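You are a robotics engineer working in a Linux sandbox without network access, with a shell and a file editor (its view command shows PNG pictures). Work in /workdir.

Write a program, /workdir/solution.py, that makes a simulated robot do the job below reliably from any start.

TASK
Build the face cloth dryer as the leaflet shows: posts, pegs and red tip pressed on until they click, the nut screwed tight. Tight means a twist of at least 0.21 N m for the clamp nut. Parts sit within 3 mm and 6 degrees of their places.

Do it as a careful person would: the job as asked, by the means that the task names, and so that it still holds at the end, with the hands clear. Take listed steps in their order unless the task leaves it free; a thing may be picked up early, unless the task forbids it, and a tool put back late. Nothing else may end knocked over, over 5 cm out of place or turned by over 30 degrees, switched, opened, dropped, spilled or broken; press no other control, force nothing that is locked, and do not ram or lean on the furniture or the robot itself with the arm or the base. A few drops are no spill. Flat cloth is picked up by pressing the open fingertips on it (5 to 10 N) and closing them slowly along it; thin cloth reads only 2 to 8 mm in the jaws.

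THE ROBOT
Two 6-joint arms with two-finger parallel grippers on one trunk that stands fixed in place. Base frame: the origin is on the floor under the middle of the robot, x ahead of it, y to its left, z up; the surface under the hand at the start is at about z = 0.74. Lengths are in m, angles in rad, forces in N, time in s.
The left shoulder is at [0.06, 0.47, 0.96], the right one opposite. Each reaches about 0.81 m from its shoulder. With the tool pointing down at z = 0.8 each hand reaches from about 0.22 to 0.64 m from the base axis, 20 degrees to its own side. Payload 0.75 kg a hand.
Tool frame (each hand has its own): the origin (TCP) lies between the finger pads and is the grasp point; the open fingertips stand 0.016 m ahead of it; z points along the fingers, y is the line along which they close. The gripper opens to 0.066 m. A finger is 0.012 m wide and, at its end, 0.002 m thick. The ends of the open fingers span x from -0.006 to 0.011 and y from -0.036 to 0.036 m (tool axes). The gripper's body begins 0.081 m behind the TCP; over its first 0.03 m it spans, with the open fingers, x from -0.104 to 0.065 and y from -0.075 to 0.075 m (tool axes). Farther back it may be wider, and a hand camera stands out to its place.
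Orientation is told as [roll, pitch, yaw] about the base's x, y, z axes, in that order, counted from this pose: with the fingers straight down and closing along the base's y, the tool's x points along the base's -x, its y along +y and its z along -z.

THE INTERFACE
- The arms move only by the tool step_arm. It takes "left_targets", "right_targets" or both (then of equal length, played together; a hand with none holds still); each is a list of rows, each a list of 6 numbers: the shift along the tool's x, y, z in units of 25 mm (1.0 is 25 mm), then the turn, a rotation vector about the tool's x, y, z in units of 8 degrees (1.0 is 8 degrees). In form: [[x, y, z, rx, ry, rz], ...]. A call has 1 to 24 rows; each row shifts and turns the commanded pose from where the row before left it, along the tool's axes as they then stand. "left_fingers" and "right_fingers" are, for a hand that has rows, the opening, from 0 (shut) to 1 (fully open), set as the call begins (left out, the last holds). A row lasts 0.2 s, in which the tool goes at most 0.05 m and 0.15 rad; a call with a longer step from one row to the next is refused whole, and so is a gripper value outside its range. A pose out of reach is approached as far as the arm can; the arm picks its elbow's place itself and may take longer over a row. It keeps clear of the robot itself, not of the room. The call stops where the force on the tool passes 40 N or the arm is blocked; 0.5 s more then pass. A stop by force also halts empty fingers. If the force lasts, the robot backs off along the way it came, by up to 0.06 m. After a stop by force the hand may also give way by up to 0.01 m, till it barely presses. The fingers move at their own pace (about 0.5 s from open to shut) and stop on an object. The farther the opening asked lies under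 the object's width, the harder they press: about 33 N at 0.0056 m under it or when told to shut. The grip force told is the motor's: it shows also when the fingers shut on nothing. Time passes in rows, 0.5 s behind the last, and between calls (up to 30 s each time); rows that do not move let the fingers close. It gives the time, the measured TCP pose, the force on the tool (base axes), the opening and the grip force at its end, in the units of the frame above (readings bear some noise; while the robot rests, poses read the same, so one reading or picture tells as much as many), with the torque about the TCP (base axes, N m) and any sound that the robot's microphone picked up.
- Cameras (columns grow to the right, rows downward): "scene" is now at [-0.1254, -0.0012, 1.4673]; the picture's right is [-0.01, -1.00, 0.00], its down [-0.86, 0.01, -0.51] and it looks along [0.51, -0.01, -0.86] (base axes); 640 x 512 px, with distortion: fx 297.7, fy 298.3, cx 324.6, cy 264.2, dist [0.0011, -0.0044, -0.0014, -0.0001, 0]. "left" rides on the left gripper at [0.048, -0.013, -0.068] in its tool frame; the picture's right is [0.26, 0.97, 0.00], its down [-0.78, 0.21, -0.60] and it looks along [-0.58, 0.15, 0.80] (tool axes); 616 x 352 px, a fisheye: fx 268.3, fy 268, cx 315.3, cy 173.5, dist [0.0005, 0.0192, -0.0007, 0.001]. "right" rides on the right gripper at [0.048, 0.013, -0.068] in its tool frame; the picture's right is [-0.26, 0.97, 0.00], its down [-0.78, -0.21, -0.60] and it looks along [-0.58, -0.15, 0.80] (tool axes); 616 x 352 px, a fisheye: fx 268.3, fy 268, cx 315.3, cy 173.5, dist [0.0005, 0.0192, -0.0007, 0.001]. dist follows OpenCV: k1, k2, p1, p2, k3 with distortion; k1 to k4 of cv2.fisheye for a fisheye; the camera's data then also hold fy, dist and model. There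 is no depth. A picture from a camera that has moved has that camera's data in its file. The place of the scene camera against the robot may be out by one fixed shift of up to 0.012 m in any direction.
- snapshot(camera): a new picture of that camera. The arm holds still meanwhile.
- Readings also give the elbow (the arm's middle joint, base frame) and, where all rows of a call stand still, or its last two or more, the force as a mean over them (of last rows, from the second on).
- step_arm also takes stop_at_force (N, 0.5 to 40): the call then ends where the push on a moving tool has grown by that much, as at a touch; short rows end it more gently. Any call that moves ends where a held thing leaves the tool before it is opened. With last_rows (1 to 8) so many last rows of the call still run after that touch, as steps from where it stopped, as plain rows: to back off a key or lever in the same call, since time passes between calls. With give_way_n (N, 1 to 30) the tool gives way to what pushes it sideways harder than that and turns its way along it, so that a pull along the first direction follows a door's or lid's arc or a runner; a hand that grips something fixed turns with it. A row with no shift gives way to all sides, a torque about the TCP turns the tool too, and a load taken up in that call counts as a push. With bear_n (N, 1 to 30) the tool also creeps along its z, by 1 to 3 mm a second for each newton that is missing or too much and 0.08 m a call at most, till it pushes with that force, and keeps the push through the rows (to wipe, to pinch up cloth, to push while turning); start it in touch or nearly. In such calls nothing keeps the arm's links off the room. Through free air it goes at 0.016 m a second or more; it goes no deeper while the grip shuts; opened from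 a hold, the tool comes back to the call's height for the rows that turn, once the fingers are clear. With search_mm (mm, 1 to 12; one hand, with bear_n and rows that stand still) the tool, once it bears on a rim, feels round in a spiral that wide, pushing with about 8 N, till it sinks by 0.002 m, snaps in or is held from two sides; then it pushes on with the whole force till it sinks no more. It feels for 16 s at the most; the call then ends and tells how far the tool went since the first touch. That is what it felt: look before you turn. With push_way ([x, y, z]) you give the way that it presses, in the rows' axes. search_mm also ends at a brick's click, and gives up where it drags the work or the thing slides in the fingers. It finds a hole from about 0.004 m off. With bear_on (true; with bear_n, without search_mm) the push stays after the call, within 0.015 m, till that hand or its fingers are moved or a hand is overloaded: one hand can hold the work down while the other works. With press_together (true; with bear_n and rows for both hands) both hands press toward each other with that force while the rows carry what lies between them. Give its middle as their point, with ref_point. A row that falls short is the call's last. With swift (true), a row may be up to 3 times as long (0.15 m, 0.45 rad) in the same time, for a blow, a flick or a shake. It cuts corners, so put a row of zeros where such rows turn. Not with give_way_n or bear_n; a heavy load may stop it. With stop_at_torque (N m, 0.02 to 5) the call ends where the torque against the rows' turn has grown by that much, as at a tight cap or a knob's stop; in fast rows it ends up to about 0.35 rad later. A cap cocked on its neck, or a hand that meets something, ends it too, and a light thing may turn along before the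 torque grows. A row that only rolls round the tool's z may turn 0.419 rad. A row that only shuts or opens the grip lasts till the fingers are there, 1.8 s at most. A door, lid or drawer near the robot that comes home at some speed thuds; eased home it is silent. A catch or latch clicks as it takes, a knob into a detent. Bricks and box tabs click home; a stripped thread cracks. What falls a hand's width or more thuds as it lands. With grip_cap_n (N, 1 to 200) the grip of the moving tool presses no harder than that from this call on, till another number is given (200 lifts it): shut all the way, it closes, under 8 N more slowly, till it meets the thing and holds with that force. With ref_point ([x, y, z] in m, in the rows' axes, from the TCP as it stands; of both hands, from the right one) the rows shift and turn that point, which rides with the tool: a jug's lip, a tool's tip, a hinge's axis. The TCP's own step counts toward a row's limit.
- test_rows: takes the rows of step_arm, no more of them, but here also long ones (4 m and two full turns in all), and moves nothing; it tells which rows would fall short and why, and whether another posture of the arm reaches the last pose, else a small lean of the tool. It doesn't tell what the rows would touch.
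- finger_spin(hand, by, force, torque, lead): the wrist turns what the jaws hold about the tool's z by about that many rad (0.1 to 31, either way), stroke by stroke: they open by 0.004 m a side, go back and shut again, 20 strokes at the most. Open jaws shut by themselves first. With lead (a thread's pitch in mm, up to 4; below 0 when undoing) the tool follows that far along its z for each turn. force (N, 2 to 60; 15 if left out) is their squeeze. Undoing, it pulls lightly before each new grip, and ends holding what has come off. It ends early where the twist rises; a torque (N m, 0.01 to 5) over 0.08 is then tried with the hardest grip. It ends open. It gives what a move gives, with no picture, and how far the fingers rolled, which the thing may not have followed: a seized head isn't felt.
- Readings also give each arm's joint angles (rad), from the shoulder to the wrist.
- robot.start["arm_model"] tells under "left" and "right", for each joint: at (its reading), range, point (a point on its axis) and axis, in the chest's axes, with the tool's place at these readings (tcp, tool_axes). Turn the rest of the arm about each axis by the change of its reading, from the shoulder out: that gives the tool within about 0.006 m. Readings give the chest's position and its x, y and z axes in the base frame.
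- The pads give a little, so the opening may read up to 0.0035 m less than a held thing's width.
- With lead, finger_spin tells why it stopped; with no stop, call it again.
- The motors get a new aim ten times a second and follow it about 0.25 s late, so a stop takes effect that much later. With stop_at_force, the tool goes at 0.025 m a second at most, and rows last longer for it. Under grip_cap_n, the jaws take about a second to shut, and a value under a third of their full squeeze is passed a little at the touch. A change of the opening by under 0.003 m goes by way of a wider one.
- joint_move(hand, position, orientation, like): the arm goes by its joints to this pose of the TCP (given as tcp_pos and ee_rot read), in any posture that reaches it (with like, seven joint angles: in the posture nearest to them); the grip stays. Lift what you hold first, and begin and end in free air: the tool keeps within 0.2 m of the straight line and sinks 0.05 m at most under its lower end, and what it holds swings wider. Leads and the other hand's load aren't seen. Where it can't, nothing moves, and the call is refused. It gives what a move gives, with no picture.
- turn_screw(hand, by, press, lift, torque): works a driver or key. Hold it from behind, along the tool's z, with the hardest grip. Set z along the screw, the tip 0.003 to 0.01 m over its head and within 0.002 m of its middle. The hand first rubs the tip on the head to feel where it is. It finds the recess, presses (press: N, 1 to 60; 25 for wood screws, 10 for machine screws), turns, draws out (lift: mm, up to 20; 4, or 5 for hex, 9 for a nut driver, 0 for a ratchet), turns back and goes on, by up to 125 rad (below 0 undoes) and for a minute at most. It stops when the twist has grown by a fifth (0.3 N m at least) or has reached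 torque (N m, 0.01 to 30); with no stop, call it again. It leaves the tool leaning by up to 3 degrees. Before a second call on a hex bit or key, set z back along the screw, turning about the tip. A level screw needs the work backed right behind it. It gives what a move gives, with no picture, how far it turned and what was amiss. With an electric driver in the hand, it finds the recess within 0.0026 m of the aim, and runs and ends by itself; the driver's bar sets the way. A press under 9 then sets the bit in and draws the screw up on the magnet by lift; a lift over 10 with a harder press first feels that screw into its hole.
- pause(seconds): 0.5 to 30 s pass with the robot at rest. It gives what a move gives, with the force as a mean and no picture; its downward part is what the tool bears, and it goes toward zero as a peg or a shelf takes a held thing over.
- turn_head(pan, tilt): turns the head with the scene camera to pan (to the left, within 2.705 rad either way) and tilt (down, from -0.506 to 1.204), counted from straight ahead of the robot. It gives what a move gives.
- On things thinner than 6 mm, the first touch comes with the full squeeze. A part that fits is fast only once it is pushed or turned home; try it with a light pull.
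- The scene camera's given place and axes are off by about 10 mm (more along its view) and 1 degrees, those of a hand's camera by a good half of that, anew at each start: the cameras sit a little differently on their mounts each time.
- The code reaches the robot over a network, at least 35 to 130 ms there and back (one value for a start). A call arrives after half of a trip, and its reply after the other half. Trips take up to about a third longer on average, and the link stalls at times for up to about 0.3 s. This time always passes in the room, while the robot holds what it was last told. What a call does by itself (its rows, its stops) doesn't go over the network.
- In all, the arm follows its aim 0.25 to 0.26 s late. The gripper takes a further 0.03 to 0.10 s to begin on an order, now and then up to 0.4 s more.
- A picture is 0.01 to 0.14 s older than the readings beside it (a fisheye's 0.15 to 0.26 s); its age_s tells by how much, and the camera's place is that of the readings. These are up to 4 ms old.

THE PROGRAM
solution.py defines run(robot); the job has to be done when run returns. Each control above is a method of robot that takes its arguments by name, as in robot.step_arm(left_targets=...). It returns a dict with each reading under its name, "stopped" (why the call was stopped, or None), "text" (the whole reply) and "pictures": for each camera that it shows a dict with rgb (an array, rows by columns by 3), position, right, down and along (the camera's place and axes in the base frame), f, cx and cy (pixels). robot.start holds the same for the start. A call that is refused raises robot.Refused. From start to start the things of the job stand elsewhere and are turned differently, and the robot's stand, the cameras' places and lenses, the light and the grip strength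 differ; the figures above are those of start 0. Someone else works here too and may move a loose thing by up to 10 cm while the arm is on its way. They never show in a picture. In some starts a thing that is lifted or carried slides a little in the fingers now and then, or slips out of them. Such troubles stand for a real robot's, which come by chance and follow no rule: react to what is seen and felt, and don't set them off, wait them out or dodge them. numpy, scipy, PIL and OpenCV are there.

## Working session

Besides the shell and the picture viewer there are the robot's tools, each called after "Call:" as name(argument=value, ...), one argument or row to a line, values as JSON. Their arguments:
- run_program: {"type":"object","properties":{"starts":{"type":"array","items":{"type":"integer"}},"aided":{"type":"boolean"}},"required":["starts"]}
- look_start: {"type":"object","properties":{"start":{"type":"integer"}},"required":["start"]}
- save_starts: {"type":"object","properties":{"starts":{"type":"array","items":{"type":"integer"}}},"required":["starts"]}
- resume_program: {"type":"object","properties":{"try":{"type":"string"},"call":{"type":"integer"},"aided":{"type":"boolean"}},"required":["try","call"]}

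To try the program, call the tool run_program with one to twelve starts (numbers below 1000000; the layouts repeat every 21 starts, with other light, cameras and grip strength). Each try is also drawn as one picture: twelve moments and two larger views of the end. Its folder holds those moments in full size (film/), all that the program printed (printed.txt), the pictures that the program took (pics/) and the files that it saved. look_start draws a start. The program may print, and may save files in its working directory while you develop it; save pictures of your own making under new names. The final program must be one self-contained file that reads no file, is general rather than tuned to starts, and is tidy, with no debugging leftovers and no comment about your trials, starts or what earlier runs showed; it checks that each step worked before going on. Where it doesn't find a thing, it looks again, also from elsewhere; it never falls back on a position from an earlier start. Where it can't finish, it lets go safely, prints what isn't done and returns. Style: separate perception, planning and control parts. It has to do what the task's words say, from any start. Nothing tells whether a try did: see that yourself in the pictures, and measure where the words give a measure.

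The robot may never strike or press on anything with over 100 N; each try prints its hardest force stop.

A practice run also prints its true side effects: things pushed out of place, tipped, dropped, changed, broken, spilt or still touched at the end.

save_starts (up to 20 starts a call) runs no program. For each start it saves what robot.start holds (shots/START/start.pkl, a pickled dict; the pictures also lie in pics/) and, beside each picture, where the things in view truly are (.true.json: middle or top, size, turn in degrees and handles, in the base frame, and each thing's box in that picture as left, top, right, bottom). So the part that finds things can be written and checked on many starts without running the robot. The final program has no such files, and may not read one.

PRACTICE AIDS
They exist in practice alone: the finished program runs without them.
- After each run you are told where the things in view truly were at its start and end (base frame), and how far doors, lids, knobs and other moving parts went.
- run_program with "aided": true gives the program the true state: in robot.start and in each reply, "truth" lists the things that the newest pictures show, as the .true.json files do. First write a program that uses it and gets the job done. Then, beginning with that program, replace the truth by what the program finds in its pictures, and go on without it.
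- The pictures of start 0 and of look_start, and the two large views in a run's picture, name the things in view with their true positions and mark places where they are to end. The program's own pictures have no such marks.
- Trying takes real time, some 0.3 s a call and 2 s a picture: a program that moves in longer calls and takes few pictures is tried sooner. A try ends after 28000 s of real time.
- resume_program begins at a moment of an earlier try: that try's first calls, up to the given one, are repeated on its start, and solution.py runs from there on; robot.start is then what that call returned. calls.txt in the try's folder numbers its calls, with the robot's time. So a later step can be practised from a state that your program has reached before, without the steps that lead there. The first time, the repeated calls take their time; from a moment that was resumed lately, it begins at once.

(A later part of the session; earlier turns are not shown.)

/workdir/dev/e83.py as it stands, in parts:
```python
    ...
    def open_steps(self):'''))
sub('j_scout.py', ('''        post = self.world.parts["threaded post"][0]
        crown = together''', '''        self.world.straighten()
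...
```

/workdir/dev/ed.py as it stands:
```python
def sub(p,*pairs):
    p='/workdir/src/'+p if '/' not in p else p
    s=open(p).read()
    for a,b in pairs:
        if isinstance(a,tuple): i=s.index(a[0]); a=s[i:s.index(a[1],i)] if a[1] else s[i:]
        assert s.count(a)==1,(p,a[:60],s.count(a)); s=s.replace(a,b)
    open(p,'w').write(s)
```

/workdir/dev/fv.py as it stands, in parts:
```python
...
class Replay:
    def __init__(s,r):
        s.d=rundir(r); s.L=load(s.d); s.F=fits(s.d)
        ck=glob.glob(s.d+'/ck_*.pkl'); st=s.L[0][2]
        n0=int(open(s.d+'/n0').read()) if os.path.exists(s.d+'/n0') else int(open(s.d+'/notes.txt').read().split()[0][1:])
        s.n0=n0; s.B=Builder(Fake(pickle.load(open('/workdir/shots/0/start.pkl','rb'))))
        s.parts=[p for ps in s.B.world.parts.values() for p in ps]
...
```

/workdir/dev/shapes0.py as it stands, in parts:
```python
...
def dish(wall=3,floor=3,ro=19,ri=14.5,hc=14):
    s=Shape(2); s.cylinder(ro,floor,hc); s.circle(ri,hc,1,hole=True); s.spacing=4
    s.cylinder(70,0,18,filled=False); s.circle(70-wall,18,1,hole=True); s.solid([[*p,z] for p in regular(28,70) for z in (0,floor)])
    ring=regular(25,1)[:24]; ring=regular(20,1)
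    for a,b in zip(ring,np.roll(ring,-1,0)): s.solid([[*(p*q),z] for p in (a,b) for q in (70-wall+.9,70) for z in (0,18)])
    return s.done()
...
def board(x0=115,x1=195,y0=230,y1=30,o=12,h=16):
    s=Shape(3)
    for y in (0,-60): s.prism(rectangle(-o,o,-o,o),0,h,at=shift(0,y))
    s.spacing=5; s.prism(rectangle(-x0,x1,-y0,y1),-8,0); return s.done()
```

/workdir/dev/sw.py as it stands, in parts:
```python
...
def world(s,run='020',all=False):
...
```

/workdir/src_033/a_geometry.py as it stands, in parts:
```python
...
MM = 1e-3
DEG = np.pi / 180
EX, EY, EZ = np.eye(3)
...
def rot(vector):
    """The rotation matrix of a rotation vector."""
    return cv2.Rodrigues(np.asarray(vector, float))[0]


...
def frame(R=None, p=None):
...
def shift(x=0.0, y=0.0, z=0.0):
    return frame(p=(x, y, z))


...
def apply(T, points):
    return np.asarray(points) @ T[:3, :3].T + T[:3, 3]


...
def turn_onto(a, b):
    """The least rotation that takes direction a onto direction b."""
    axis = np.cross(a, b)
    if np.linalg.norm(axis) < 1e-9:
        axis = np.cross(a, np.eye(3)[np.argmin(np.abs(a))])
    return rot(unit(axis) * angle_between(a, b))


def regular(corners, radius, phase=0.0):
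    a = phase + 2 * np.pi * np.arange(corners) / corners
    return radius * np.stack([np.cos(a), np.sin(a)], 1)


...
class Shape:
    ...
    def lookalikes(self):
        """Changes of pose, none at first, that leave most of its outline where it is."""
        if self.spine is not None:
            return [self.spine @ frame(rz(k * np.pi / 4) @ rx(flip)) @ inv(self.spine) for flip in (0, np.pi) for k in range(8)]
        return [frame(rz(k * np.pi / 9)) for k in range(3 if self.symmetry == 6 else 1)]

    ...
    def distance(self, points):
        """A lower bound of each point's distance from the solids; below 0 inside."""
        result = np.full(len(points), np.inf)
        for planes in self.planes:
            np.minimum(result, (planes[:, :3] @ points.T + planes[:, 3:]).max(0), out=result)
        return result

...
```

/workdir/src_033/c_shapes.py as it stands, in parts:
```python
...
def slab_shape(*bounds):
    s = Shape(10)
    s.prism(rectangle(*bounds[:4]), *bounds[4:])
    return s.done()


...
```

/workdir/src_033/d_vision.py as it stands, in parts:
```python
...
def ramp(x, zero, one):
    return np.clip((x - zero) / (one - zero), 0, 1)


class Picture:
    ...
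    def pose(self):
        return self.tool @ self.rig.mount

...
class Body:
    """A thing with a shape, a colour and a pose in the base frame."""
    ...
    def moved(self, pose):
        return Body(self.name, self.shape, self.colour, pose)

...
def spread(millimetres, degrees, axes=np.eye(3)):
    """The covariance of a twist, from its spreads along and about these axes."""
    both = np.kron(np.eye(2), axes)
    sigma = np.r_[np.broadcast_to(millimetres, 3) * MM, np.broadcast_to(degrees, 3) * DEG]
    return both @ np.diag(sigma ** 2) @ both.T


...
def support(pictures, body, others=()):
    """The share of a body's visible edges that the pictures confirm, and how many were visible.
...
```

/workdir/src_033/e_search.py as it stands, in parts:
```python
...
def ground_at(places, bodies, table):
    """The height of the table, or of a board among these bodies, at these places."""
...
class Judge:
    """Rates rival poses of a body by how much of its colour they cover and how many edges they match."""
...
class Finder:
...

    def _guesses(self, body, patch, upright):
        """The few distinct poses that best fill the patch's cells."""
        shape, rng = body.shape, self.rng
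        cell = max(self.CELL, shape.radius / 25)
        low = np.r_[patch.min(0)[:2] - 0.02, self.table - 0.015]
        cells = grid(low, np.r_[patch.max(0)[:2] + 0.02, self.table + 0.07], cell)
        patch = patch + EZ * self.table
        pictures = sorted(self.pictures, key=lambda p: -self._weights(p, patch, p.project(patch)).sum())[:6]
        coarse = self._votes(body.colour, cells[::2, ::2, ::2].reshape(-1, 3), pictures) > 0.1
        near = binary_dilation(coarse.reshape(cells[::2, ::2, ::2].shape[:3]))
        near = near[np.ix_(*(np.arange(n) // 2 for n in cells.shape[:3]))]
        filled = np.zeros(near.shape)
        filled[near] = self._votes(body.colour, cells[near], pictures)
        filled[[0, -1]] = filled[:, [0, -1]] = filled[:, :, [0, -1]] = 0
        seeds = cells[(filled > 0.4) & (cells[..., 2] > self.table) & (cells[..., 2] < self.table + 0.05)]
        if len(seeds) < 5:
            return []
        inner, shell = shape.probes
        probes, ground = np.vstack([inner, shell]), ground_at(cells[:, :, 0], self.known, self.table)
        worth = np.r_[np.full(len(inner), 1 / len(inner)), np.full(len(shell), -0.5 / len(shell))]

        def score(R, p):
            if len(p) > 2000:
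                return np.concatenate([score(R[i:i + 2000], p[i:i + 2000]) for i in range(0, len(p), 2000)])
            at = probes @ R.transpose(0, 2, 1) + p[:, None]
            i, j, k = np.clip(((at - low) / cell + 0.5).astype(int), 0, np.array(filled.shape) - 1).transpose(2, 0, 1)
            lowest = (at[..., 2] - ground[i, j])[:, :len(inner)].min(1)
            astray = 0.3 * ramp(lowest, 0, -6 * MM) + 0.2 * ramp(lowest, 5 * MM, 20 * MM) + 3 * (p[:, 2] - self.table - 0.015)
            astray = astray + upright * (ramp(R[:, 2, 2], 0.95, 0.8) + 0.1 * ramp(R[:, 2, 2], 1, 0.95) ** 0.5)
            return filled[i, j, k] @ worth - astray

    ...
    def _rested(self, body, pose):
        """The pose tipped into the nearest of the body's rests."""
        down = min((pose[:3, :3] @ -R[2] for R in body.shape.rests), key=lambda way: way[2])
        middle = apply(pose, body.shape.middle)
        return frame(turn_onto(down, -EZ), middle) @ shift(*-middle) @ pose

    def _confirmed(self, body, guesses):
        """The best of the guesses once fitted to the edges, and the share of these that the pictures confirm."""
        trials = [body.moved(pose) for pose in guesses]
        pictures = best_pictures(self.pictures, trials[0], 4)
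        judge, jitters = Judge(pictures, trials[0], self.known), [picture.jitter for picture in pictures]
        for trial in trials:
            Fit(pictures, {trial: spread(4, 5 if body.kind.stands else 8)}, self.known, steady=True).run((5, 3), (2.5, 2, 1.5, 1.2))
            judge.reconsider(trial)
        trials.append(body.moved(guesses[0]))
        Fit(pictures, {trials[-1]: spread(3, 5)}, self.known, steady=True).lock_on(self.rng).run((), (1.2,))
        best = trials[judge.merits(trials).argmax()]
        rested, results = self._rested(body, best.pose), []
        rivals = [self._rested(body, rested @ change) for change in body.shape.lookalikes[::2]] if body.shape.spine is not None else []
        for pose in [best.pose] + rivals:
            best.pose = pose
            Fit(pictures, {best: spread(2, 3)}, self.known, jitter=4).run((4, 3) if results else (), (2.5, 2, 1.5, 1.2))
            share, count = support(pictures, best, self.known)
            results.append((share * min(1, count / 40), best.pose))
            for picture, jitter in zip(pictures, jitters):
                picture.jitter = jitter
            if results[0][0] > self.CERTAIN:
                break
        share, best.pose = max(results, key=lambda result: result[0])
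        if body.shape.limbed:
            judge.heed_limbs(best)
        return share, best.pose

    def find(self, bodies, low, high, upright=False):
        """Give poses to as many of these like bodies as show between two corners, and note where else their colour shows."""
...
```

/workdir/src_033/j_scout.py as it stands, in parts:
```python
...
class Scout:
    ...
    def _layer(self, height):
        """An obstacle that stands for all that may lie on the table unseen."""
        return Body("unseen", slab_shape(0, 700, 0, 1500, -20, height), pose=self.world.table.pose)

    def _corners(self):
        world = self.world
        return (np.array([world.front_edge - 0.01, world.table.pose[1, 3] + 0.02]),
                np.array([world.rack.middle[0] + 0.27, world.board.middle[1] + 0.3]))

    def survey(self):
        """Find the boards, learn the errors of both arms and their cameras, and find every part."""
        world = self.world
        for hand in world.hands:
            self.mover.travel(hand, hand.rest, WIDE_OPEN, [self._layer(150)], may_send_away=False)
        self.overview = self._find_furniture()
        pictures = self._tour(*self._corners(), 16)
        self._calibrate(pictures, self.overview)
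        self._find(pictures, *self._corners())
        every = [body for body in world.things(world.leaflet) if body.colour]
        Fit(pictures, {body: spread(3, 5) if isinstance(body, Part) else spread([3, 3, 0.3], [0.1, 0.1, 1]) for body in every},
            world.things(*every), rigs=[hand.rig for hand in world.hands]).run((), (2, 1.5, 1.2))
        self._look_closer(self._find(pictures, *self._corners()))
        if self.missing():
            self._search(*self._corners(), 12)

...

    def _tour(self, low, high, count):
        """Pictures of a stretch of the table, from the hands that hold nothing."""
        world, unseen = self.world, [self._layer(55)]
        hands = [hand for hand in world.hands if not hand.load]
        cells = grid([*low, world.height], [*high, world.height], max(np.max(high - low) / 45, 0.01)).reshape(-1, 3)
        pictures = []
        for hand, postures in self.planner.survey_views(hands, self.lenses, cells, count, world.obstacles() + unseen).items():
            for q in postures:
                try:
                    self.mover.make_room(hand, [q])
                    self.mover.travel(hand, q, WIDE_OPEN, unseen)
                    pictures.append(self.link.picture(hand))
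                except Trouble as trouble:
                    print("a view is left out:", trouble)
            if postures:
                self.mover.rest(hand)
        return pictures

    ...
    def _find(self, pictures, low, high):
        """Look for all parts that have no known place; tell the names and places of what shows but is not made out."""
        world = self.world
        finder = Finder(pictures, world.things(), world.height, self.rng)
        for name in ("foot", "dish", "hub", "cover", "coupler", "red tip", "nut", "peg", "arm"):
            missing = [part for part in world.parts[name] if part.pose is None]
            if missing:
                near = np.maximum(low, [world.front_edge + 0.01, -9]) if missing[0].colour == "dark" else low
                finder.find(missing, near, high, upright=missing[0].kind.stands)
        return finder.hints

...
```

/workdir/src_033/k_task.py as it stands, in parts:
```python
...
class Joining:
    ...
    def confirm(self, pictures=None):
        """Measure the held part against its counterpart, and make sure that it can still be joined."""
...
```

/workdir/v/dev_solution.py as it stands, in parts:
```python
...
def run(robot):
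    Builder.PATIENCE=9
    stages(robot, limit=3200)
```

```bash
cd /workdir/dev; cat t116.py | head -40; python - <<'E'
import glob,re
from PIL import Image
fs=sorted(glob.glob('/workdir/runs/033_start50/pics/*.png'))
print([f.split('/')[-1] for f in fs if 330<int(f.split('/')[-1][:3])<375])
E
sed -n '/def dish_shape/,/^def /p;/def foot_shape/,/^def /p' ../src/c_shapes.py; sed -n '1,175p' ../src/g_parts.py
```

```text
"""survey pictures of a run: t116.py RUN ck n0 n1 x y z  -> crops round a point, with known bodies drawn"""
from fv import *
def pics_between(R,n0,n1):
    H=R.B.world.hands; out=[]; last=next(R.call(m)[2] for m in range(n0-1,-1,-1) if R.call(m)[0]!='snapshot')
    for n in range(n0,n1+1):
        name,k,r=R.call(n)[:3]
        if name!='snapshot': last=r
        if name=='snapshot' and k['camera']!='scene':
            h=next(h for h in H if h.name==k['camera'])
            L=R.B.link; L.reading=last
            for g in H: L._update(g,shift(*-np.median(L.biases[g],0))@tool_read(last,g.name))
            L._update(h,camera_frame(r['pictures'][h.name])@inv(h.rig.nominal_mount))
            p=Picture(r['pictures'][h.name],h.rig,h.joints,h.opening,h.other.bodies()); p.n=n; out.append(p)
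    return out
if __name__=='__main__':
    R=Replay(sys.argv[1]); restore(R.B,pickle.load(open(R.d+'/ck_%s.pkl'%sys.argv[2],'rb')))
    P=pics_between(R,int(sys.argv[3]),int(sys.argv[4])); pt=np.array([float(a) for a in sys.argv[5:8]]); W=R.B.world
    for p in W.parts['arm']+W.parts['peg']: print(p.name,None if p.pose is None else (np.round(p.middle,3),np.round(p.pose[2,:3],2)),bool(p.parent))
    P=[p for p in P if p.lookup(p.clear,p.project(pt[None]))[0]>0]; P.sort(key=lambda p:np.linalg.norm(p.pose[:3,3]-pt)); ims=[]
    for p in P[:8]:
        w=int(0.09/np.linalg.norm(p.pose[:3,3]-pt)*268); c=np.clip(p.project(pt[None])[0].astype(int),w,p.size-w)
        ims.append(draw(p,[b for b in W.loose() if np.linalg.norm(b.middle-pt)<0.15],300,(c[0]-w,c[1]-w,c[0]+w,c[1]+w),gamma=.7,others=W.things()))
    mosaic(ims,4,'/workdir/v/a.png',[p.n for p in P[:8]])
['331_scene.png', '334_left.png', '337_left.png', '341_right.png', '345_right.png', '347_right.png', '350_right.png', '366_right.png', '368_left.png']
def foot_shape():
    s = Shape(1.5, symmetry=6)
    s.cylinder(14.87, 12, 36, 0.3)
    s.opening(hexagon(14.15), 36)
    s.solid([[*p, z] for radius, z in ((85, 0), (85, 8.7), (22, 12)) for p in regular(28, radius)])
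    s.spacing = 4
    s.cylinder(85, 0, 8.7, 0.5, filled=False)
    return s.done()


def dish_shape():
def dish_shape():
    s = Shape(2, symmetry=0)
    s.cylinder(20.2, 5.6, 18)
    s.circle(15.5, 18, 1, hole=True)
    s.spacing = 4
    s.circle(66.5, 0, -1)
    s.circle(70, 18, 1)
    s.circle(67, 18, 1, hole=True)
    s.solid([[*p, z] for p in regular(28, 66.5) for z in (0, 5.6)])
    ring = regular(20, 1.0)
    for a, b in zip(ring, np.roll(ring, -1, 0)):
        s.solid([[*(p * r), z] for p in (a, b) for r, z in ((64.5, 0), (66.5, 0), (67.9, 18), (70, 18))])
    return s.done()


def coupler_shape():


# ======================================================================
# Planning: the parts, how they are held and where they go
# ======================================================================

def pinch(centre, closing, width, tilts, depths, lever=0.0, along=None):
    """Grasps that close on a spot, with the tool tilted about the closing line from pointing down.

    Depths tell how far the fingertips reach past the spot, in mm. The lever tells, in mm, how far a
    push along the joint's axis passes the grip; it is None where the grip is unfit for joining.
    """
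    down = along if along is not None else -EZ if abs(closing[2]) < 0.5 else EX
    grasps = []
    for tilt, depth, flip in product(tilts, depths, (1, -1)):
        z, y = rot(np.multiply(closing, tilt * DEG)) @ down, np.multiply(closing, flip)
        pose = frame(np.c_[np.cross(y, z), y, z], np.multiply(centre, MM)) @ shift(*(EZ * depth * MM - FINGERTIP))
        flaw = np.inf if lever is None else lever / 30 + 0.25 * (1 + z[2])
        grasps.append((pose, width * MM, 0.5 * ramp(depth, 5, 0) ** 2, flaw))
    return grasps


def round_pinch(height, width, depths, turns=1):
    return [grasp for k in range(turns) for grasp in
            pinch((0, 0, height), rz(k * np.pi / 3 / turns) @ EY, width, (0, 10, 20, 30, 40, 50, 60), depths)]


ALL_ROUND = range(0, 360, 15)


def leaning_pinch(centre, closing, along, width, height):
    """Weak grasps on the edges of a bar, for when the tool has to lean across it."""
    grasps = []
    for lean in np.array([-22, -12, 12, 22]) * DEG:
        across = width * np.cos(lean) + height * abs(np.sin(lean))
        grasps += [(pose, wide, 0.5 + 2 * abs(lean), flaw) for pose, wide, _, flaw in
                   pinch(centre, rot(along * lean) @ closing, across, ALL_ROUND, (0,), lever=None, along=along)]
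    return grasps


def corner_pinch(centre, closing, width):
    """Shallow grasps with a corner of the fingertips, on a bar that lies on its side, for when the tool has to lean far along it."""
    return [grasp for lean, depth in ((35, -0.6), (45, -1.8), (54, -3.2)) for grasp in
            pinch(centre, closing, width, (lean, -lean, 180 + lean, 180 - lean), (depth,), lever=None, along=EY)]


def arm_grasps():
    grasps = pinch((1, 0, 5), EY, 8.6, ALL_ROUND, (1, 3.5), lever=1)
    for x in (18, 32, 46, 60, 74, 84):
        grasps += pinch((x, 0, 5), EY, 8.6, ALL_ROUND, (1, 3.5), lever=None)
        grasps += pinch((x, 0, 5), EZ, 9.9, ALL_ROUND, (1, 3), lever=x if x < 40 else None)
    grasps += pinch((0, 0, -8), EY, 9.6, ALL_ROUND, (1, 3.5), lever=None) + pinch((0, 0, -9), EX, 11.1, ALL_ROUND, (1, 3.5), lever=None)
    grasps += pinch((94.4, 0, 16.5), EX, 6.6, ALL_ROUND, (0.5, 2.5), lever=None)
    grasps += [grasp for x in (18, 32, 48, 64, 80) for grasp in corner_pinch((x, 0, 5), EZ, 9.9)]
    return grasps + [grasp for x in (20, 48, 76) for grasp in leaning_pinch((x, 0, 5), EZ, EX, 9.9, 8.6)]


def peg_grasps():
    """The dryer leans away under a push on its arm, and so pitches a peg that is held only by the sides of its socket."""
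    grasps = pinch((0, 0, 8), EY, 14.9, ALL_ROUND, (1, 4), lever=90) + pinch((7.6, 0, 8), EX, 30.3, ALL_ROUND, (1, 4), lever=3)
    for z, thick in ((-27, 9.8), (-16, 11)):
        grasps += pinch((16, 0, z), EX, thick, ALL_ROUND, (1, 4), lever=None) + corner_pinch((16, 0, z), EX, thick)
        grasps += pinch((16, 0, z), EY, 10.4, ALL_ROUND, (1, 4), lever=None)
    grasps += pinch((16, 0, 22), EX, 15, ALL_ROUND, (1, 4), lever=None) + pinch((-1, 0, 6.85), EZ, 13.7, ALL_ROUND, (1, 3), lever=None)
    return grasps + leaning_pinch((16, 0, -18), EX, EZ, 11, 10.3)


def nut_grasps():
    """Only grips along the wrist's axis can turn it; at a pinch, the same hand may set it on a little aslant."""
    aslant = [(*grasp[:3], 2.5 if 0.9 < -grasp[0][2, 2] < 0.99 else np.inf) for grasp in round_pinch(8.5, 31, (1.5, 4))]
    return aslant + [(pose @ shift(FINGERTIP[0]), *rest) for pose, *rest in pinch((0, 0, 8.5), EY, 31, (0,), (5,))]


def post_grasps(heights):
    return [grasp for z in heights for grasp in pinch((0, 0, z), EX, 19, range(0, 105, 15), (7,), lever=z / 15)]


class Kind:
    """A sort of part. It meets its counterpart at `entry` over its seat and is clear of it at `clear`.

    One that is `raked` has no top to press on, and is dragged from behind.
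    """

    GAP = 4.5 * MM

    def __init__(self, shape, colour, grasps, entry=0.0, clear=None, clicks=False, stands=True, raked=False, spare=20, slack=2.5):
        self.shape, self.colour, self.clicks, self.stands, self.raked = shape, colour, clicks, stands, raked
        self.entry, self.clear = entry * MM, (clear or entry) * MM
        self.lift, self.slack = self.clear + spare * MM, slack * MM
        self.cloud = Cloud(np.vstack(shape.skins(max(2.5 * MM, shape.radius / 14))), 0.0)
        poses, widths, weakness, flaws = (np.array(column) for column in zip(*grasps))
        fits = self._fits(poses, widths)
        self.grips, self.widths, self.weakness, self.flaws = poses[fits], widths[fits], weakness[fits], flaws[fits]
        self.partners = {}

    def _fits(self, poses, widths):
        """Whether the fingers can come round the part to each pose and close to that width."""
        itself = [Body("", self.shape, pose=np.eye(4))]
        fits = gripper_room(poses, widths + 2 * MM, itself) > -0.5 * MM
        for back in (0, 0.012, 0.03):
            fits[fits] = gripper_room(poses[fits] @ shift(z=-back), widths[fits] + 2 * self.GAP, itself) > 2 * MM
        return fits

    @cached_property
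    def approaches(self):
        """The ways to take the part from the table: tool frames, widths, costs and the grips that they end in.

        Beside the grips themselves, the fingers may straddle a bar askew: it swings into line as they close.
        """
        ways = [(self.grips, self.widths, self.weakness, np.arange(len(self.grips)))]
        if self.shape.spine is not None:
            tips, steep = apply_each(self.grips, FINGERTIP), np.abs(self.grips[:, 1, 2])
            on_spine = apply(inv(self.shape.spine), tips)
            across = np.abs(self.grips[:, :3, 1] @ self.shape.spine[:3, 2]) < 0.1
            plain = (np.linalg.norm(on_spine[:, :2], axis=1) < 2 * MM) & across & (steep > 0.55) & (steep < 0.9)
            for angle in np.array([-52, -40, -25, 25, 40, 52]) * DEG:
                left = np.flatnonzero(plain)
                for width in np.arange(16, 57, 4) * MM:
                    poses = np.array([shift(*tips[i]) @ frame(ry(angle), ry(angle) @ -tips[i]) @ self.grips[i] for i in left]).reshape(-1, 4, 4)
                    fits = self._fits(poses, np.full(len(left), width))
                    ways.append((poses[fits], np.full(fits.sum(), width), self.weakness[left[fits]] + 0.5 + abs(angle), left[fits]))
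                    left = left[~fits]
        return [np.concatenate(column) for column in zip(*ways)]

    def flaw_of(self, grip):
        """The flaw of the listed grip that is most like this one."""
        grips = (self.shape.copies[:, None] @ self.grips).reshape(-1, 4, 4)
        apart = np.linalg.norm(apply_each(grips, FINGERTIP) - apply(grip, FINGERTIP), axis=1) / 0.03
        return self.flaws[np.argmin(apart + np.linalg.norm(grips[:, :3, :3] - grip[:3, :3], axis=(1, 2))) % len(self.grips)]


class Part(Body):
    def __init__(self, name, kind):
        super().__init__(name, kind.shape, kind.colour)
        self.kind = kind
        self.parent = self.seat = self.last_seen = self.fault = None
        self.failures = self.doubts = self.setbacks = 0
        self.dangles = False

    def lose(self):
        self.last_seen, self.pose, self.parent, self.dangles = self.middle, None, None, False


def make_parts():
    """The parts by name."""
    kinds = {
        "foot": Kind(foot_shape(), "dark", round_pinch(24, 29.2, (8,), 4)),
        "dish": Kind(dish_shape(), "teal", round_pinch(13, 39.5, (2, 4, 5.2)), 24),
        "short post": Kind(short_post_shape(), None, post_grasps((50, 75, 100)), 22, clicks=True, stands=False),
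        "coupler": Kind(coupler_shape(), "teal", round_pinch(22, 26.8, (7,), 4), 16, clicks=True),
        "threaded post": Kind(threaded_post_shape(), None, post_grasps((40, 62, 84)), 16, clicks=True, stands=False),
        "hub": Kind(hub_shape(), "white", round_pinch(29, 28, (3, 6), 4), 34.4, 70.4),
        "arm": Kind(arm_shape(), "teal", arm_grasps(), 15.9, stands=False),
        "cover": Kind(cover_shape(), "white", round_pinch(10, 36.4, (2.5, 5)), 30.1, 39.4, slack=4),
        "nut": Kind(nut_shape(), "dark", nut_grasps(), 23.4, spare=13),
        "red tip": Kind(tip_shape(), "red", round_pinch(9, 17, (2, 5)), 8.6, clicks=True),
        "peg": Kind(peg_shape(), "yellow", peg_grasps(), 10.9, clicks=True, stands=False, raked=True),
    }
    return {name: [Part(name, kind) for _ in range(6 if name in ("arm", "peg") else 1)] for name, kind in kinds.items()}


# The leaflet's steps: each part, the part that it goes on, and its seats there.
STEPS = [
    ("dish", "foot", [shift(z=12 * MM)]),
    ("short post", "foot", [shift(z=14 * MM)]),
    ("coupler", "short post", [shift(z=117 * MM)]),
    ("threaded post", "coupler", [shift(z=22 * MM)]),
    ("hub", "threaded post", [shift(z=91.6 * MM)]),
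    ("arm", "hub", [frame(rz(k * np.pi / 3)) @ shift(28.3 * MM, 0, 20 * MM) for k in range(6)]),
    ("cover", "threaded post", [shift(z=122.6 * MM)]),
    ("nut", "threaded post", [shift(z=138.6 * MM)]),
    ("red tip", "threaded post", [shift(z=153.6 * MM)]),
    ("peg", "arm", [shift(94.4 * MM, 0, 9.7 * MM)]),
]
```

```bash
cd /workdir/dev; python t116.py 033_start50 trouble335 339 414 0.418 -0.114 0.77 >/dev/null 2>&1; ls ../runs/033_start50/ck_*; cat t117.py
```

```text
../runs/033_start50/ck_foot.pkl
../runs/033_start50/ck_survey.pkl
../runs/033_start50/ck_trouble206.pkl
../runs/033_start50/ck_trouble214.pkl
../runs/033_start50/ck_trouble288.pkl
../runs/033_start50/ck_trouble335.pkl
../runs/033_start50/ck_trouble414.pkl
../runs/033_start50/ck_trouble461.pkl
../runs/033_start50/ck_trouble506.pkl
../runs/033_start50/ck_trouble552.pkl
../runs/033_start50/ck_trouble606.pkl
../runs/033_start50/ck_trouble654.pkl
../runs/033_start50/ck_trouble700.pkl
../runs/033_start50/ck_trouble746.pkl
"""t117.py RUN ck n0 n1 name : trace the finder"""
from t116 import *
R=Replay(sys.argv[1]); restore(R.B,pickle.load(open(R.d+'/ck_%s.pkl'%sys.argv[2],'rb'))); B=R.B; W=B.world
P=pics_between(R,int(sys.argv[3]),int(sys.argv[4])); print(len(P))
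g,c,pa=Finder._guesses,Finder._confirmed,Finder._patches
def G(s,body,patch,up):
    r=g(s,body,patch,up); print(' guesses',len(patch),np.round(patch.mean(0),3),[(np.round(apply(T,body.shape.middle),3).tolist(),np.round(T[2,:3],2).tolist()) for T in r]); return r
def C(s,body,gs):
    r=c(s,body,gs); print('  confirmed %.2f'%r[0],np.round(apply(r[1],body.shape.middle),3),np.round(r[1][2,:3],2)); return r
def PA(s,*a):
    r=pa(s,*a); print('patches',[(len(p),np.round(p.mean(0)[:2],3).tolist()) for p in r]); return r
Finder._guesses,Finder._confirmed,Finder._patches=G,C,PA
print([p.name for p in B.scout.missing()], W.parts['arm'][0].shape.least_shadow*.25/16e-6)
B.scout._find(P,*B.scout._corners())
print([p.name for p in B.scout.missing()])
```

View /workdir/v/a.png

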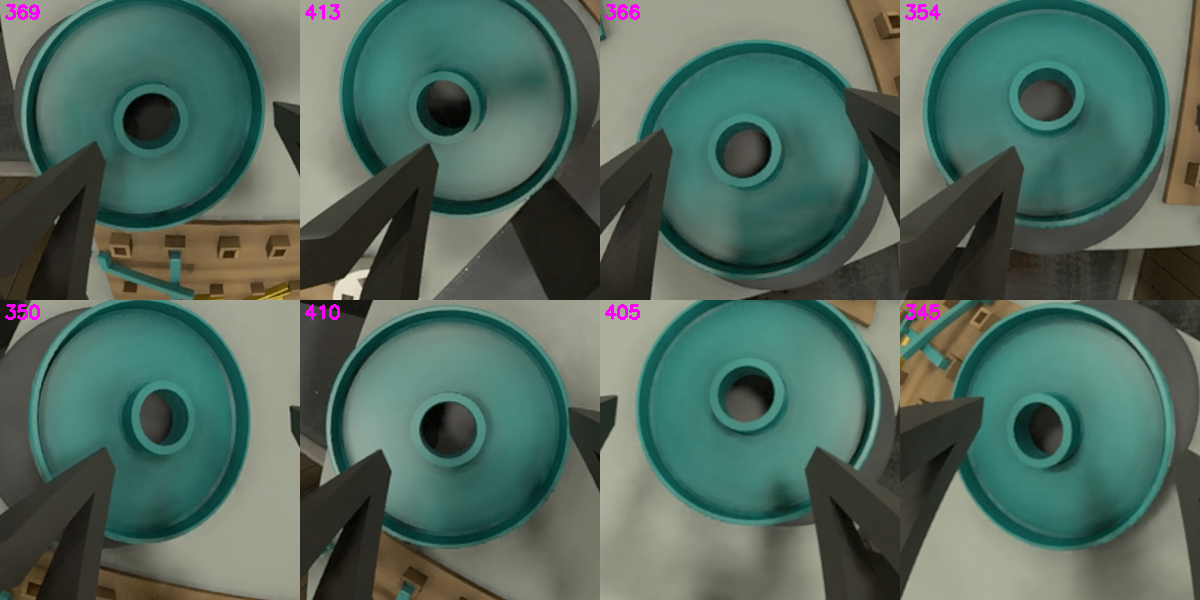

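```bash
cd /workdir/dev; time python t117.py 033_start50 trouble335 339 356; time python t117.py 033_start50 trouble335 357 370; cat f118.sh; sed -n '/^class Shape/,/^class Body/p' ../src/a_geometry.py | grep -n -A22 "def rests\|def probes\|def lookalikes"
```

```text
5
['dish'] 5.560546875000002
patches [(1566, [0.41, -0.13]), (318, [0.428, -0.315]), (36, [0.489, -0.258])]
 guesses 1566 [ 0.41 -0.13  0.  ] [([0.426, -0.124, 0.751], [-0.0, -0.0, 1.0]), ([0.401, -0.141, 0.75], [-0.0, -0.0, 1.0]), ([0.423, -0.13, 0.75], [-0.01, 0.0, 1.0])]
  confirmed 0.30 [ 0.417 -0.12   0.755] [ 0.04 -0.27  0.96]
 guesses 318 [ 0.428 -0.315  0.   ] []
['dish']
5
['dish'] 5.560546875000002
patches [(2181, [0.406, -0.169])]
 guesses 2181 [ 0.406 -0.169  0.   ] [([0.42, -0.113, 0.752], [0.01, 0.02, 1.0]), ([0.411, -0.108, 0.75], [0.0, 0.0, 1.0]), ([0.413, -0.113, 0.75], [-0.0, -0.0, 1.0])]
  confirmed 0.28 [ 0.418 -0.114  0.754] [-0.08  0.02  1.  ]
['dish']
(python t118.py 031_start16:1:47 031_start17:1:43 031_start19:1:52 031_start35:1:46 031_start36:1:51 031_start36:52:95 > /tmp/a1 2>&1 &
python t118.py 031_start16:48:95 031_start17:44:95 031_start19:53:98 031_start35:47:95 031_start18:1:45 031_start33:1:45 > /tmp/a2 2>&1; wait); cat /tmp/a1 /tmp/a2
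123:    def probes(self):
124-        """Points just inside the shape and points well outside it, counted from its middle."""
125-        rng = np.random.default_rng(0)
126-        inner = []
127-        for skin in self.skins(max(2 * MM, self.radius / 20)):
128-            towards = skin.mean(0) - skin
129-            skin = skin + unit(towards) * np.minimum(1.5 * MM, np.linalg.norm(towards, axis=1, keepdims=True))
130-            inner.append(skin[rng.permutation(len(skin))[:max(2, int(2.5 * len(skin) ** 0.5 / len(self.corners) ** 0.3))]])
131-        gap = 3.5 * MM + self.radius / 20
132-        around = rng.uniform(self.low - 2 * gap, self.high + 2 * gap, (4000, 3))
133-        shell = around[np.abs(self.distance(around) - gap) < 1 * MM][:40]
134-        return np.vstack(inner) - self.middle, shell - self.middle
135-
136-    @cached_property
137-    def limbs(self):
138-        """Points all through its solids but the last, and the area in mm² that each stands for in a picture."""
139-        points = grid(self.low + 0.75 * MM, self.high, 1.5 * MM).reshape(-1, 3)
140-        limbs = [points[(points @ planes[:, :3].T + planes[:, 3] < 0).all(1)] for planes in self.planes[:-1]]
141-        return np.vstack(limbs), np.array([1.5 ** 2 / len(limb) ** (1 / 3) for limb in limbs for _ in limb])
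142-
143-    @cached_property
144:    def rests(self):
145-        """Rotations in which it may rest: upright first, then on the widest faces of its hull."""
146-        hull = ConvexHull(np.vstack(self.corners))
147-        a, b, c = hull.points[hull.simplices].transpose(1, 0, 2)
148-        downs = [-EZ]
149-        for i in np.argsort(-np.linalg.norm(np.cross(b - a, c - a), axis=1)):
150-            if len(downs) < 8 and all(angle_between(hull.equations[i, :3], down) > 0.45 for down in downs):
151-                downs.append(hull.equations[i, :3])
152-        return np.array([turn_onto(down, -EZ) for down in downs])
153-
154-    @cached_property
155-    def turn_scale(self):
156-        """For each axis, the turn that moves the far corners by one metre."""
157-        half = (self.high - self.low) / 2
158-        return 1 / np.sqrt((half ** 2).sum() - half ** 2)
159-
160-    @cached_property
161-    def least_shadow(self):
162-        x, y, z = np.sort(self.high - self.low)
163-        return min(x * y, ConvexHull(np.vstack(self.corners)).volume / z * 2)
164-
165-    @cached_property
166-    def copies(self):
--
172:    def lookalikes(self):
173-        """Changes of pose, none at first, that leave most of its outline where it is."""
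174-        if self.spine is not None:
175-            return [self.spine @ frame(rz(k * np.pi / 4) @ rx(flip)) @ inv(self.spine) for flip in (0, np.pi) for k in range(8)]
176-        return [frame(rz(k * np.pi / 9)) for k in range(3 if self.symmetry == 6 else 1)]
177-
178-    def differs(self, A, B):
179-        """Whether two poses put the shape in clearly different places."""
180-        if np.linalg.norm(apply(A, self.middle) - apply(B, self.middle)) > 5 * MM:
181-            return True
182-        turn = np.linalg.norm(offset(A, B)[3:]) if self.symmetry else angle_between(A[:3, 2], B[:3, 2])
183-        return turn > (0.15 if self.symmetry == 6 else 0.4)
184-
185-    def hides(self, points, eye, margin=-0.25 * MM):
186-        """Which points the solids, grown by the margin, hide from the eye."""
187-        normals, depth = self.all_planes[:, :3], self.all_planes[:, 3] - margin
188-        at_point, at_eye = points @ normals.T + depth, normals @ eye + depth
189-        slope = at_eye - at_point
190-        crossing = -at_point / np.where(np.abs(slope) < 1e-12, 1e-12, slope)
191-        enter = np.maximum.reduceat(np.where(slope < 0, crossing, 0.0), self.starts, axis=1)
192-        leave = np.minimum.reduceat(np.where(slope >= 0, crossing, 1.0), self.starts, axis=1)
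193-        return (np.maximum(enter, 0) < np.minimum(leave, 1)).any(1)
194-
real	0m3.304s
user	0m3.126s
sys	0m0.176s

real	0m3.054s
user	0m2.933s
sys	0m0.120s
```

```bash
cd /workdir/dev; cat > e1.py <<'E'
from ed import sub
sub('e_search.py',
("""        probes, ground = np.vstack([inner, shell]), ground_at(cells[:, :, 0], self.known, self.table)
""","""        probes, (ground, tops) = np.vstack([inner, shell]), self._relief(cells[:, :, 0])
"""),
("""            lowest = (at[..., 2] - ground[i, j])[:, :len(inner)].min(1)
            astray = 0.3 * ramp(lowest, 0, -6 * MM) + 0.2 * ramp(lowest, 5 * MM, 20 * MM) + 3 * (p[:, 2] - self.table - 0.015)
""","""            lowest, aloft = ((at[..., 2] - level[i, j])[:, :len(inner)].min(1) for level in (ground, tops))
            raised_by = p[:, 2] - self.table - 0.015 - np.maximum(lowest - np.maximum(aloft, 0), 0)
            astray = 0.3 * ramp(lowest, 0, -6 * MM) + 0.2 * ramp(aloft, 5 * MM, 20 * MM) + 3 * raised_by
"""),
("""    def _guesses(self, body, patch, upright):
""","""    def _relief(self, places):
        \"\"\"The heights of the ground at these places, without and with the foot and the dish.\"\"\"
        tops = ground = ground_at(places, self.known, self.table)
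        for body in (body for body in self.known if body.name in ("foot", "dish")):
            for height in body.pose[2, 3] + np.array([5, 11, 17, 35]) * MM:
                inside = body.shape.distance(apply(inv(body.pose), places.reshape(-1, 3) * [1, 1, 0] + EZ * height)) < 0
                tops = np.maximum(tops, height * inside.reshape(ground.shape))
        return ground, tops

    def _guesses(self, body, patch, upright):
"""))
E
python e1.py; time python t117.py 033_start50 trouble335 339 356; time python t117.py 033_start50 trouble335 357 370; python t117.py 033_start50 trouble335 371 400;  python t117.py 033_start50 trouble335 401 414; cat t118.py
```

```text
5
['dish'] 5.560546875000002
patches [(1566, [0.41, -0.13]), (318, [0.428, -0.315]), (36, [0.489, -0.258])]
 guesses 1566 [ 0.41 -0.13  0.  ] [([0.414, -0.113, 0.765], [-0.02, 0.01, 1.0]), ([0.408, -0.113, 0.77], [0.0, -0.0, 1.0]), ([0.41, -0.122, 0.771], [-0.0, 0.0, 1.0])]
  confirmed 0.34 [ 0.418 -0.114  0.767] [-0.13  0.13  0.98]
 guesses 318 [ 0.428 -0.315  0.   ] []
['dish']
5
['dish'] 5.560546875000002
patches [(2181, [0.406, -0.169])]
 guesses 2181 [ 0.406 -0.169  0.   ] [([0.407, -0.119, 0.771], [0.0, 0.0, 1.0]), ([0.404, -0.121, 0.776], [-0.01, 0.0, 1.0]), ([0.411, -0.109, 0.762], [0.01, -0.0, 1.0])]
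  confirmed 0.31 [ 0.415 -0.114  0.769] [-0.05  0.08  1.  ]
['dish']
12
['dish'] 5.560546875000002
patches [(1971, [0.401, -0.143])]
 guesses 1971 [ 0.401 -0.143  0.   ] [([0.415, -0.116, 0.766], [0.01, 0.01, 1.0]), ([0.416, -0.111, 0.76], [-0.01, -0.0, 1.0]), ([0.41, -0.112, 0.76], [-0.0, -0.0, 1.0])]
  confirmed 0.41 [ 0.418 -0.114  0.769] [-0.03  0.21  0.98]
['dish']
5
['dish'] 5.560546875000002
patches [(2211, [0.404, -0.176]), (6, [0.306, -0.335])]
 guesses 2211 [ 0.404 -0.176  0.   ] [([0.41, -0.127, 0.771], [-0.0, 0.0, 1.0]), ([0.407, -0.124, 0.777], [0.0, 0.0, 1.0]), ([0.41, -0.114, 0.775], [-0.0, -0.0, 1.0])]
  confirmed 0.34 [ 0.415 -0.113  0.777] [ 0.05 -0.18  0.98]
['dish']
"""finder bench: t118.py RUN:n0:n1[:ck] ..."""
from t116 import *
names=('peg','arm')
for spec in sys.argv[1:]:
    run,n0,n1=spec.split(':')[:3]
    R=Replay(run); restore(R.B,pickle.load(open(R.d+'/ck_survey.pkl','rb'))); B=R.B; W=B.world
    P=pics_between(R,int(n0),int(n1)); ref={n:[p.pose for p in W.parts[n] if p.pose is not None] for n in names}
    if '36' in run: ref['arm'].append(frame(rz(92*DEG),(0.378,-0.254,0.766))@shift(*-W.parts['arm'][0].shape.middle))
    for n in names:
        for p in W.parts[n]: p.pose=None
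    log=[]; c=Finder._confirmed
    def C(s,body,gs):
        r=c(s,body,gs); sh=body.shape; T=min(ref[body.name],key=lambda T:np.linalg.norm(apply(T,sh.middle)-apply(r[1],sh.middle)))
        d=np.linalg.norm(apply(T,sh.middle)-apply(r[1],sh.middle))/MM; a=np.linalg.norm(offset(T,r[1])[3:])/DEG
        log.append('%s%.2f%s'%(body.name[0],r[0],'' if d<4 and a<12 else '(%.0fmm %.0f)'%(d,a))); return r
    Finder._confirmed=C; t=time.time()
    B.scout._find(P,*B.scout._corners()); Finder._confirmed=c
    print(spec,len(P),'%.0fs'%(time.time()-t),*log,'MISSING',[p.name for p in B.scout.missing()],flush=True)
real	0m3.266s
user	0m3.085s
sys	0m0.176s

real	0m3.011s
user	0m2.900s
sys	0m0.105s
```

```bash
cd /workdir/dev; cat > e1.py <<'E'
from ed import sub
sub('e_search.py',
("""        share, best.pose = max(results, key=lambda result: result[0])
        if body.shape.limbed:
""","""        share, best.pose = max(results, key=lambda result: result[0])
        if body.kind.stands and share < self.LIKELY:
            share, best.pose = max((share, best.pose), self._tilted(best, pictures), key=lambda result: result[0])
        if body.shape.limbed:
"""),
("""    def _confirmed(self, body, guesses):
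""","""    def _tilted(self, body, pictures):
        \"\"\"The best fit of a part that has not come down flat, and the share of its edges that the pictures confirm.\"\"\"
        results, middle = [], body.middle
        for way, lift in product(regular(6, 20 * DEG), (0, 10 * MM)):
            turn = rot([*way, 0]) @ turn_onto(body.pose[:3, 2], EZ)
            trial = body.moved(frame(turn, middle + EZ * lift) @ shift(*-middle) @ body.pose)
            Fit(pictures, {trial: spread(6, 8)}, self.known, steady=True).run((12, 8, 5, 3), (2.5, 2, 1.5, 1.2))
            results.append((support(pictures, trial, self.known)[0], trial.pose))
        return max(results, key=lambda result: result[0])

    def _confirmed(self, body, guesses):
"""))
E
python e1.py; time python t117.py 033_start50 trouble335 339 356; time python t117.py 033_start50 trouble335 357 370; python t117.py 033_start50 trouble335 371 400;  python t117.py 033_start50 trouble335 401 414;  python t117.py 033_start50 trouble335 415 445; python t117.py 033_start50 trouble335 446 461
```

```text
5
['dish'] 5.560546875000002
patches [(1566, [0.41, -0.13]), (318, [0.428, -0.315]), (36, [0.489, -0.258])]
 guesses 1566 [ 0.41 -0.13  0.  ] [([0.414, -0.113, 0.765], [-0.02, 0.01, 1.0]), ([0.408, -0.113, 0.77], [0.0, -0.0, 1.0]), ([0.41, -0.122, 0.771], [-0.0, 0.0, 1.0])]
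  confirmed 0.50 [ 0.419 -0.11   0.778] [-0.2   0.31  0.93]
 guesses 318 [ 0.428 -0.315  0.   ] []
[]
5
['dish'] 5.560546875000002
patches [(2181, [0.406, -0.169])]
 guesses 2181 [ 0.406 -0.169  0.   ] [([0.407, -0.119, 0.771], [0.0, 0.0, 1.0]), ([0.404, -0.121, 0.776], [-0.01, 0.0, 1.0]), ([0.411, -0.109, 0.762], [0.01, -0.0, 1.0])]
  confirmed 0.47 [ 0.418 -0.112  0.777] [-0.16  0.27  0.95]
['dish']
12
['dish'] 5.560546875000002
patches [(1971, [0.401, -0.143])]
 guesses 1971 [ 0.401 -0.143  0.   ] [([0.415, -0.116, 0.766], [0.01, 0.01, 1.0]), ([0.416, -0.111, 0.76], [-0.01, -0.0, 1.0]), ([0.41, -0.112, 0.76], [-0.0, -0.0, 1.0])]
  confirmed 0.63 [ 0.419 -0.111  0.777] [-0.01  0.34  0.94]
[]
5
['dish'] 5.560546875000002
patches [(2211, [0.404, -0.176]), (6, [0.306, -0.335])]
 guesses 2211 [ 0.404 -0.176  0.   ] [([0.41, -0.127, 0.771], [-0.0, 0.0, 1.0]), ([0.407, -0.124, 0.777], [0.0, 0.0, 1.0]), ([0.41, -0.114, 0.775], [-0.0, -0.0, 1.0])]
  confirmed 0.49 [ 0.418 -0.111  0.778] [ 0.08 -0.33  0.94]
['dish']
12
['dish'] 5.560546875000002
patches [(1194, [0.412, -0.115]), (222, [0.42, -0.3])]
 guesses 1194 [ 0.412 -0.115  0.   ] [([0.424, -0.117, 0.759], [0.0, -0.01, 1.0]), ([0.419, -0.113, 0.768], [-0.0, 0.01, 1.0]), ([0.419, -0.114, 0.76], [0.01, 0.01, 1.0])]
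  confirmed 0.70 [ 0.419 -0.111  0.776] [-0.19 -0.28  0.94]
[]
5
['dish'] 5.560546875000002
patches [(1703, [0.405, -0.13]), (436, [0.42, -0.324])]
 guesses 1703 [ 0.405 -0.13   0.   ] [([0.404, -0.131, 0.776], [0.0, 0.0, 1.0]), ([0.402, -0.121, 0.779], [0.01, -0.0, 1.0]), ([0.415, -0.111, 0.766], [0.0, 0.0, 1.0])]
  confirmed 0.61 [ 0.418 -0.111  0.777] [0.33 0.04 0.94]
 guesses 436 [ 0.42  -0.324  0.   ] []
[]
real	0m5.539s
user	0m5.264s
sys	0m0.235s

real	0m4.076s
user	0m3.965s
sys	0m0.108s
```

```bash
cd /workdir/runs; grep -H -o "the [a-z ]* \(slipped out\|has slipped\)" 02[5-9]*/notes.txt 03*/notes.txt | sed 's/\/notes.txt//' | sort | uniq -c | awk '{print $2,$3,$4,$5,"x"$1}' | tr '\n' ';'; ls -d 02[5-9]* 03* | wc -l; cd ../src; sed -n '/^def coupler_shape/,/^def short_post_shape/p;/^def hub_shape/,/^def arm_shape/p;/^def cover_shape/,/^def peg_shape/p' c_shapes.py | head -90
```

```text
025_start5:the cover slipped out x1;025_start5:the dish slipped out x1;026_start5:the cover slipped out x1;027_start3:the arm slipped out x1;027_start3:the dish slipped out x1;029_start12:the dish slipped out x1;029_start13:the nut slipped out x1;029_start14:the nut slipped out x1;031_start16:the nut slipped out x1;031_start17:the arm slipped out x1;031_start17:the nut slipped out x1;031_start18:the nut slipped out x1;031_start22:the nut slipped out x3;032_start45:the peg slipped out x1;032_start46:the arm slipped out x1;032_start48:the arm slipped out x1;032_start48:the peg slipped out x1;032_start49:the peg slipped out x1;033_start41:the arm slipped out x1;033_start50:the dish slipped out x1;033_start51:the peg slipped out x1;48
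def coupler_shape():
    s = Shape(1.2, symmetry=6)
    s.cylinder(18, 0, 4.8, 0.4)
    s.cylinder(13.5, 4.8, 38, 0.4)
    s.opening(hexagon(13.4), 38)
    s.opening(hexagon(12.3), 0, -1)
    return s.done()


def hub_shape():
def hub_shape():
    s = Shape(1.5, symmetry=6)
    s = Shape(1.5, symmetry=6)
    s.cylinder(14, 20, 36)
    s.cylinder(14, 20, 36)
    s.opening(hexagon(14.3), 36)
    s.opening(hexagon(14.3), 36)
    for k in range(6):
    for k in range(6):
        s.opening(rectangle(22.375, 33.625, -5.1, 5.1), 20, at=frame(rz(k * np.pi / 3)))
        s.opening(rectangle(22.375, 33.625, -5.1, 5.1), 20, at=frame(rz(k * np.pi / 3)))
    s.spacing = 2.5
    s.spacing = 2.5
    s.cylinder(42, 0, 20)
    s.cylinder(42, 0, 20)
    return s.done()
    return s.done()




def cover_shape():
def cover_shape():
def cover_shape():
    s = Shape(1.5, symmetry=0)
    s = Shape(1.5, symmetry=0)
    s = Shape(1.5, symmetry=0)
    s.cylinder(18.3, 2.7, 16)
    s.cylinder(18.3, 2.7, 16)
    s.cylinder(18.3, 2.7, 16)
    s.circle(4.5, 16, 1, hole=True)
    s.circle(4.5, 16, 1, hole=True)
    s.circle(4.5, 16, 1, hole=True)
    s.spacing = 2.5
    s.spacing = 2.5
    s.spacing = 2.5
    s.cylinder(40, 0, 2.7)
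    s.cylinder(40, 0, 2.7)
    s.cylinder(40, 0, 2.7)
    return s.done()
    return s.done()
    return s.done()






def nut_shape():
def nut_shape():
def nut_shape():
    s = Shape(1.2, symmetry=0)
    s = Shape(1.2, symmetry=0)
    s = Shape(1.2, symmetry=0)
    s.cylinder(15.5, 3.6, 13.2)
    s.cylinder(15.5, 3.6, 13.2)
    s.cylinder(15.5, 3.6, 13.2)
    s.cylinder(9.75, 0, 3.6, rims=(-1,))
    s.cylinder(9.75, 0, 3.6, rims=(-1,))
    s.cylinder(9.75, 0, 3.6, rims=(-1,))
    s.circle(4.2, 13.2, 1, hole=True)
    s.circle(4.2, 13.2, 1, hole=True)
    s.circle(4.2, 13.2, 1, hole=True)
    s.circle(4.8, 0, -1, hole=True)
    s.circle(4.8, 0, -1, hole=True)
    s.circle(4.8, 0, -1, hole=True)
    return s.done()
    return s.done()
    return s.done()






def tip_shape():
def tip_shape():
def tip_shape():
    s = Shape(1.0, symmetry=0)
    s = Shape(1.0, symmetry=0)
```

```bash
cd /workdir/dev; cat > e1.py <<'E'
from ed import sub
sub('e_search.py',
(("    def _tilted(self, body, pictures):","    def _confirmed(self, body, guesses):"),
'''    def _tilted(self, body, pictures):
        """The pose that fits best if the part has not come down flat."""
        trials, middle = [], body.middle
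        for way, lift in product(regular(6, 20 * DEG), (0, 10 * MM)):
            turn = rot([*way, 0]) @ turn_onto(body.pose[:3, 2], EZ)
            trials.append(body.moved(frame(turn, middle + EZ * lift) @ shift(*-middle) @ body.pose))
            Fit(pictures, {trials[-1]: spread(6, 8)}, self.known, steady=True).run((12, 8, 5, 3), (2.5, 2, 1.5, 1.2))
        return max(trials, key=lambda trial: support(pictures, trial, self.known)[0]).pose

    def _polished(self, body, pictures, coarse=()):
        """The share of the body's edges that the pictures confirm after a last fit, and its pose then."""
        jitters = [picture.jitter for picture in pictures]
        Fit(pictures, {body: spread(2, 3)}, self.known, jitter=4).run(coarse, (2.5, 2, 1.5, 1.2))
        share, count = support(pictures, body, self.known)
        for picture, jitter in zip(pictures, jitters):
            picture.jitter = jitter
        return share * min(1, count / 40), body.pose

'''),
("""        judge, jitters = Judge(pictures, trials[0], self.known), [picture.jitter for picture in pictures]
""","""        judge = Judge(pictures, trials[0], self.known)
"""),
(("        rested, results = self._rested(body, best.pose), []","        if body.shape.limbed:"),
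'''        rested, results = self._rested(body, best.pose), [self._polished(best, pictures)]
        if body.shape.spine is not None and results[0][0] < self.CERTAIN:
            rivals = [self._rested(body, rested @ change) for change in body.shape.lookalikes[::2]]
            results += [self._polished(body.moved(pose), pictures, (4, 3)) for pose in rivals]
        if body.kind.stands and results[0][0] < self.LIKELY:
            results.append(self._polished(body.moved(self._tilted(best, pictures)), pictures))
        share, best.pose = max(results, key=lambda result: result[0])
'''))
sub('j_scout.py',
(("            missing = [part for part in world.parts[name] if part.pose is None]","        return finder.hints"),
'''            kind = world.parts[name][0].kind
            near = np.maximum(low, [world.front_edge + 0.01, -9]) if kind.colour == "dark" else low
            for upright in [True] * kind.stands + [False] * (not kind.stands or world.surveyed and name != "foot"):
                missing = [part for part in world.parts[name] if part.pose is None]
                if missing:
                    finder.find(missing, near, high, upright)
'''),
("""        pictures = self._tour(*self._corners(), 16)
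""","""        round_posts = Body("unseen", slab_shape(-28, 28, -88, 28, 0, 180), pose=world.board.pose)
        pictures = self._tour(*self._corners(), 16, [round_posts])
"""),
("""    def _tour(self, low, high, count):""","""    def _tour(self, low, high, count, keep_off=()):"""),
("""self.world, [self._layer(55)]""","""self.world, [self._layer(55), *keep_off]"""))
E
python e1.py; grep -n "def moved" -A8 ../src/a_geometry.py; for a in "339 356" "357 370" "371 400" "401 414" "446 461"; do python t117.py 033_start50 trouble335 $a | grep "confirmed\|^\["; done
```

```text
['dish'] 5.560546875000002
  confirmed 0.78 [ 0.419 -0.111  0.778] [-0.18  0.3   0.94]
[]
['dish'] 5.560546875000002
  confirmed 0.63 [ 0.418 -0.112  0.778] [-0.19  0.28  0.94]
[]
['dish'] 5.560546875000002
  confirmed 0.69 [ 0.419 -0.111  0.777] [-0.01  0.34  0.94]
[]
['dish'] 5.560546875000002
  confirmed 0.73 [ 0.418 -0.111  0.778] [ 0.06 -0.34  0.94]
[]
['dish'] 5.560546875000002
  confirmed 0.78 [ 0.418 -0.111  0.777] [0.34 0.05 0.94]
[]
```

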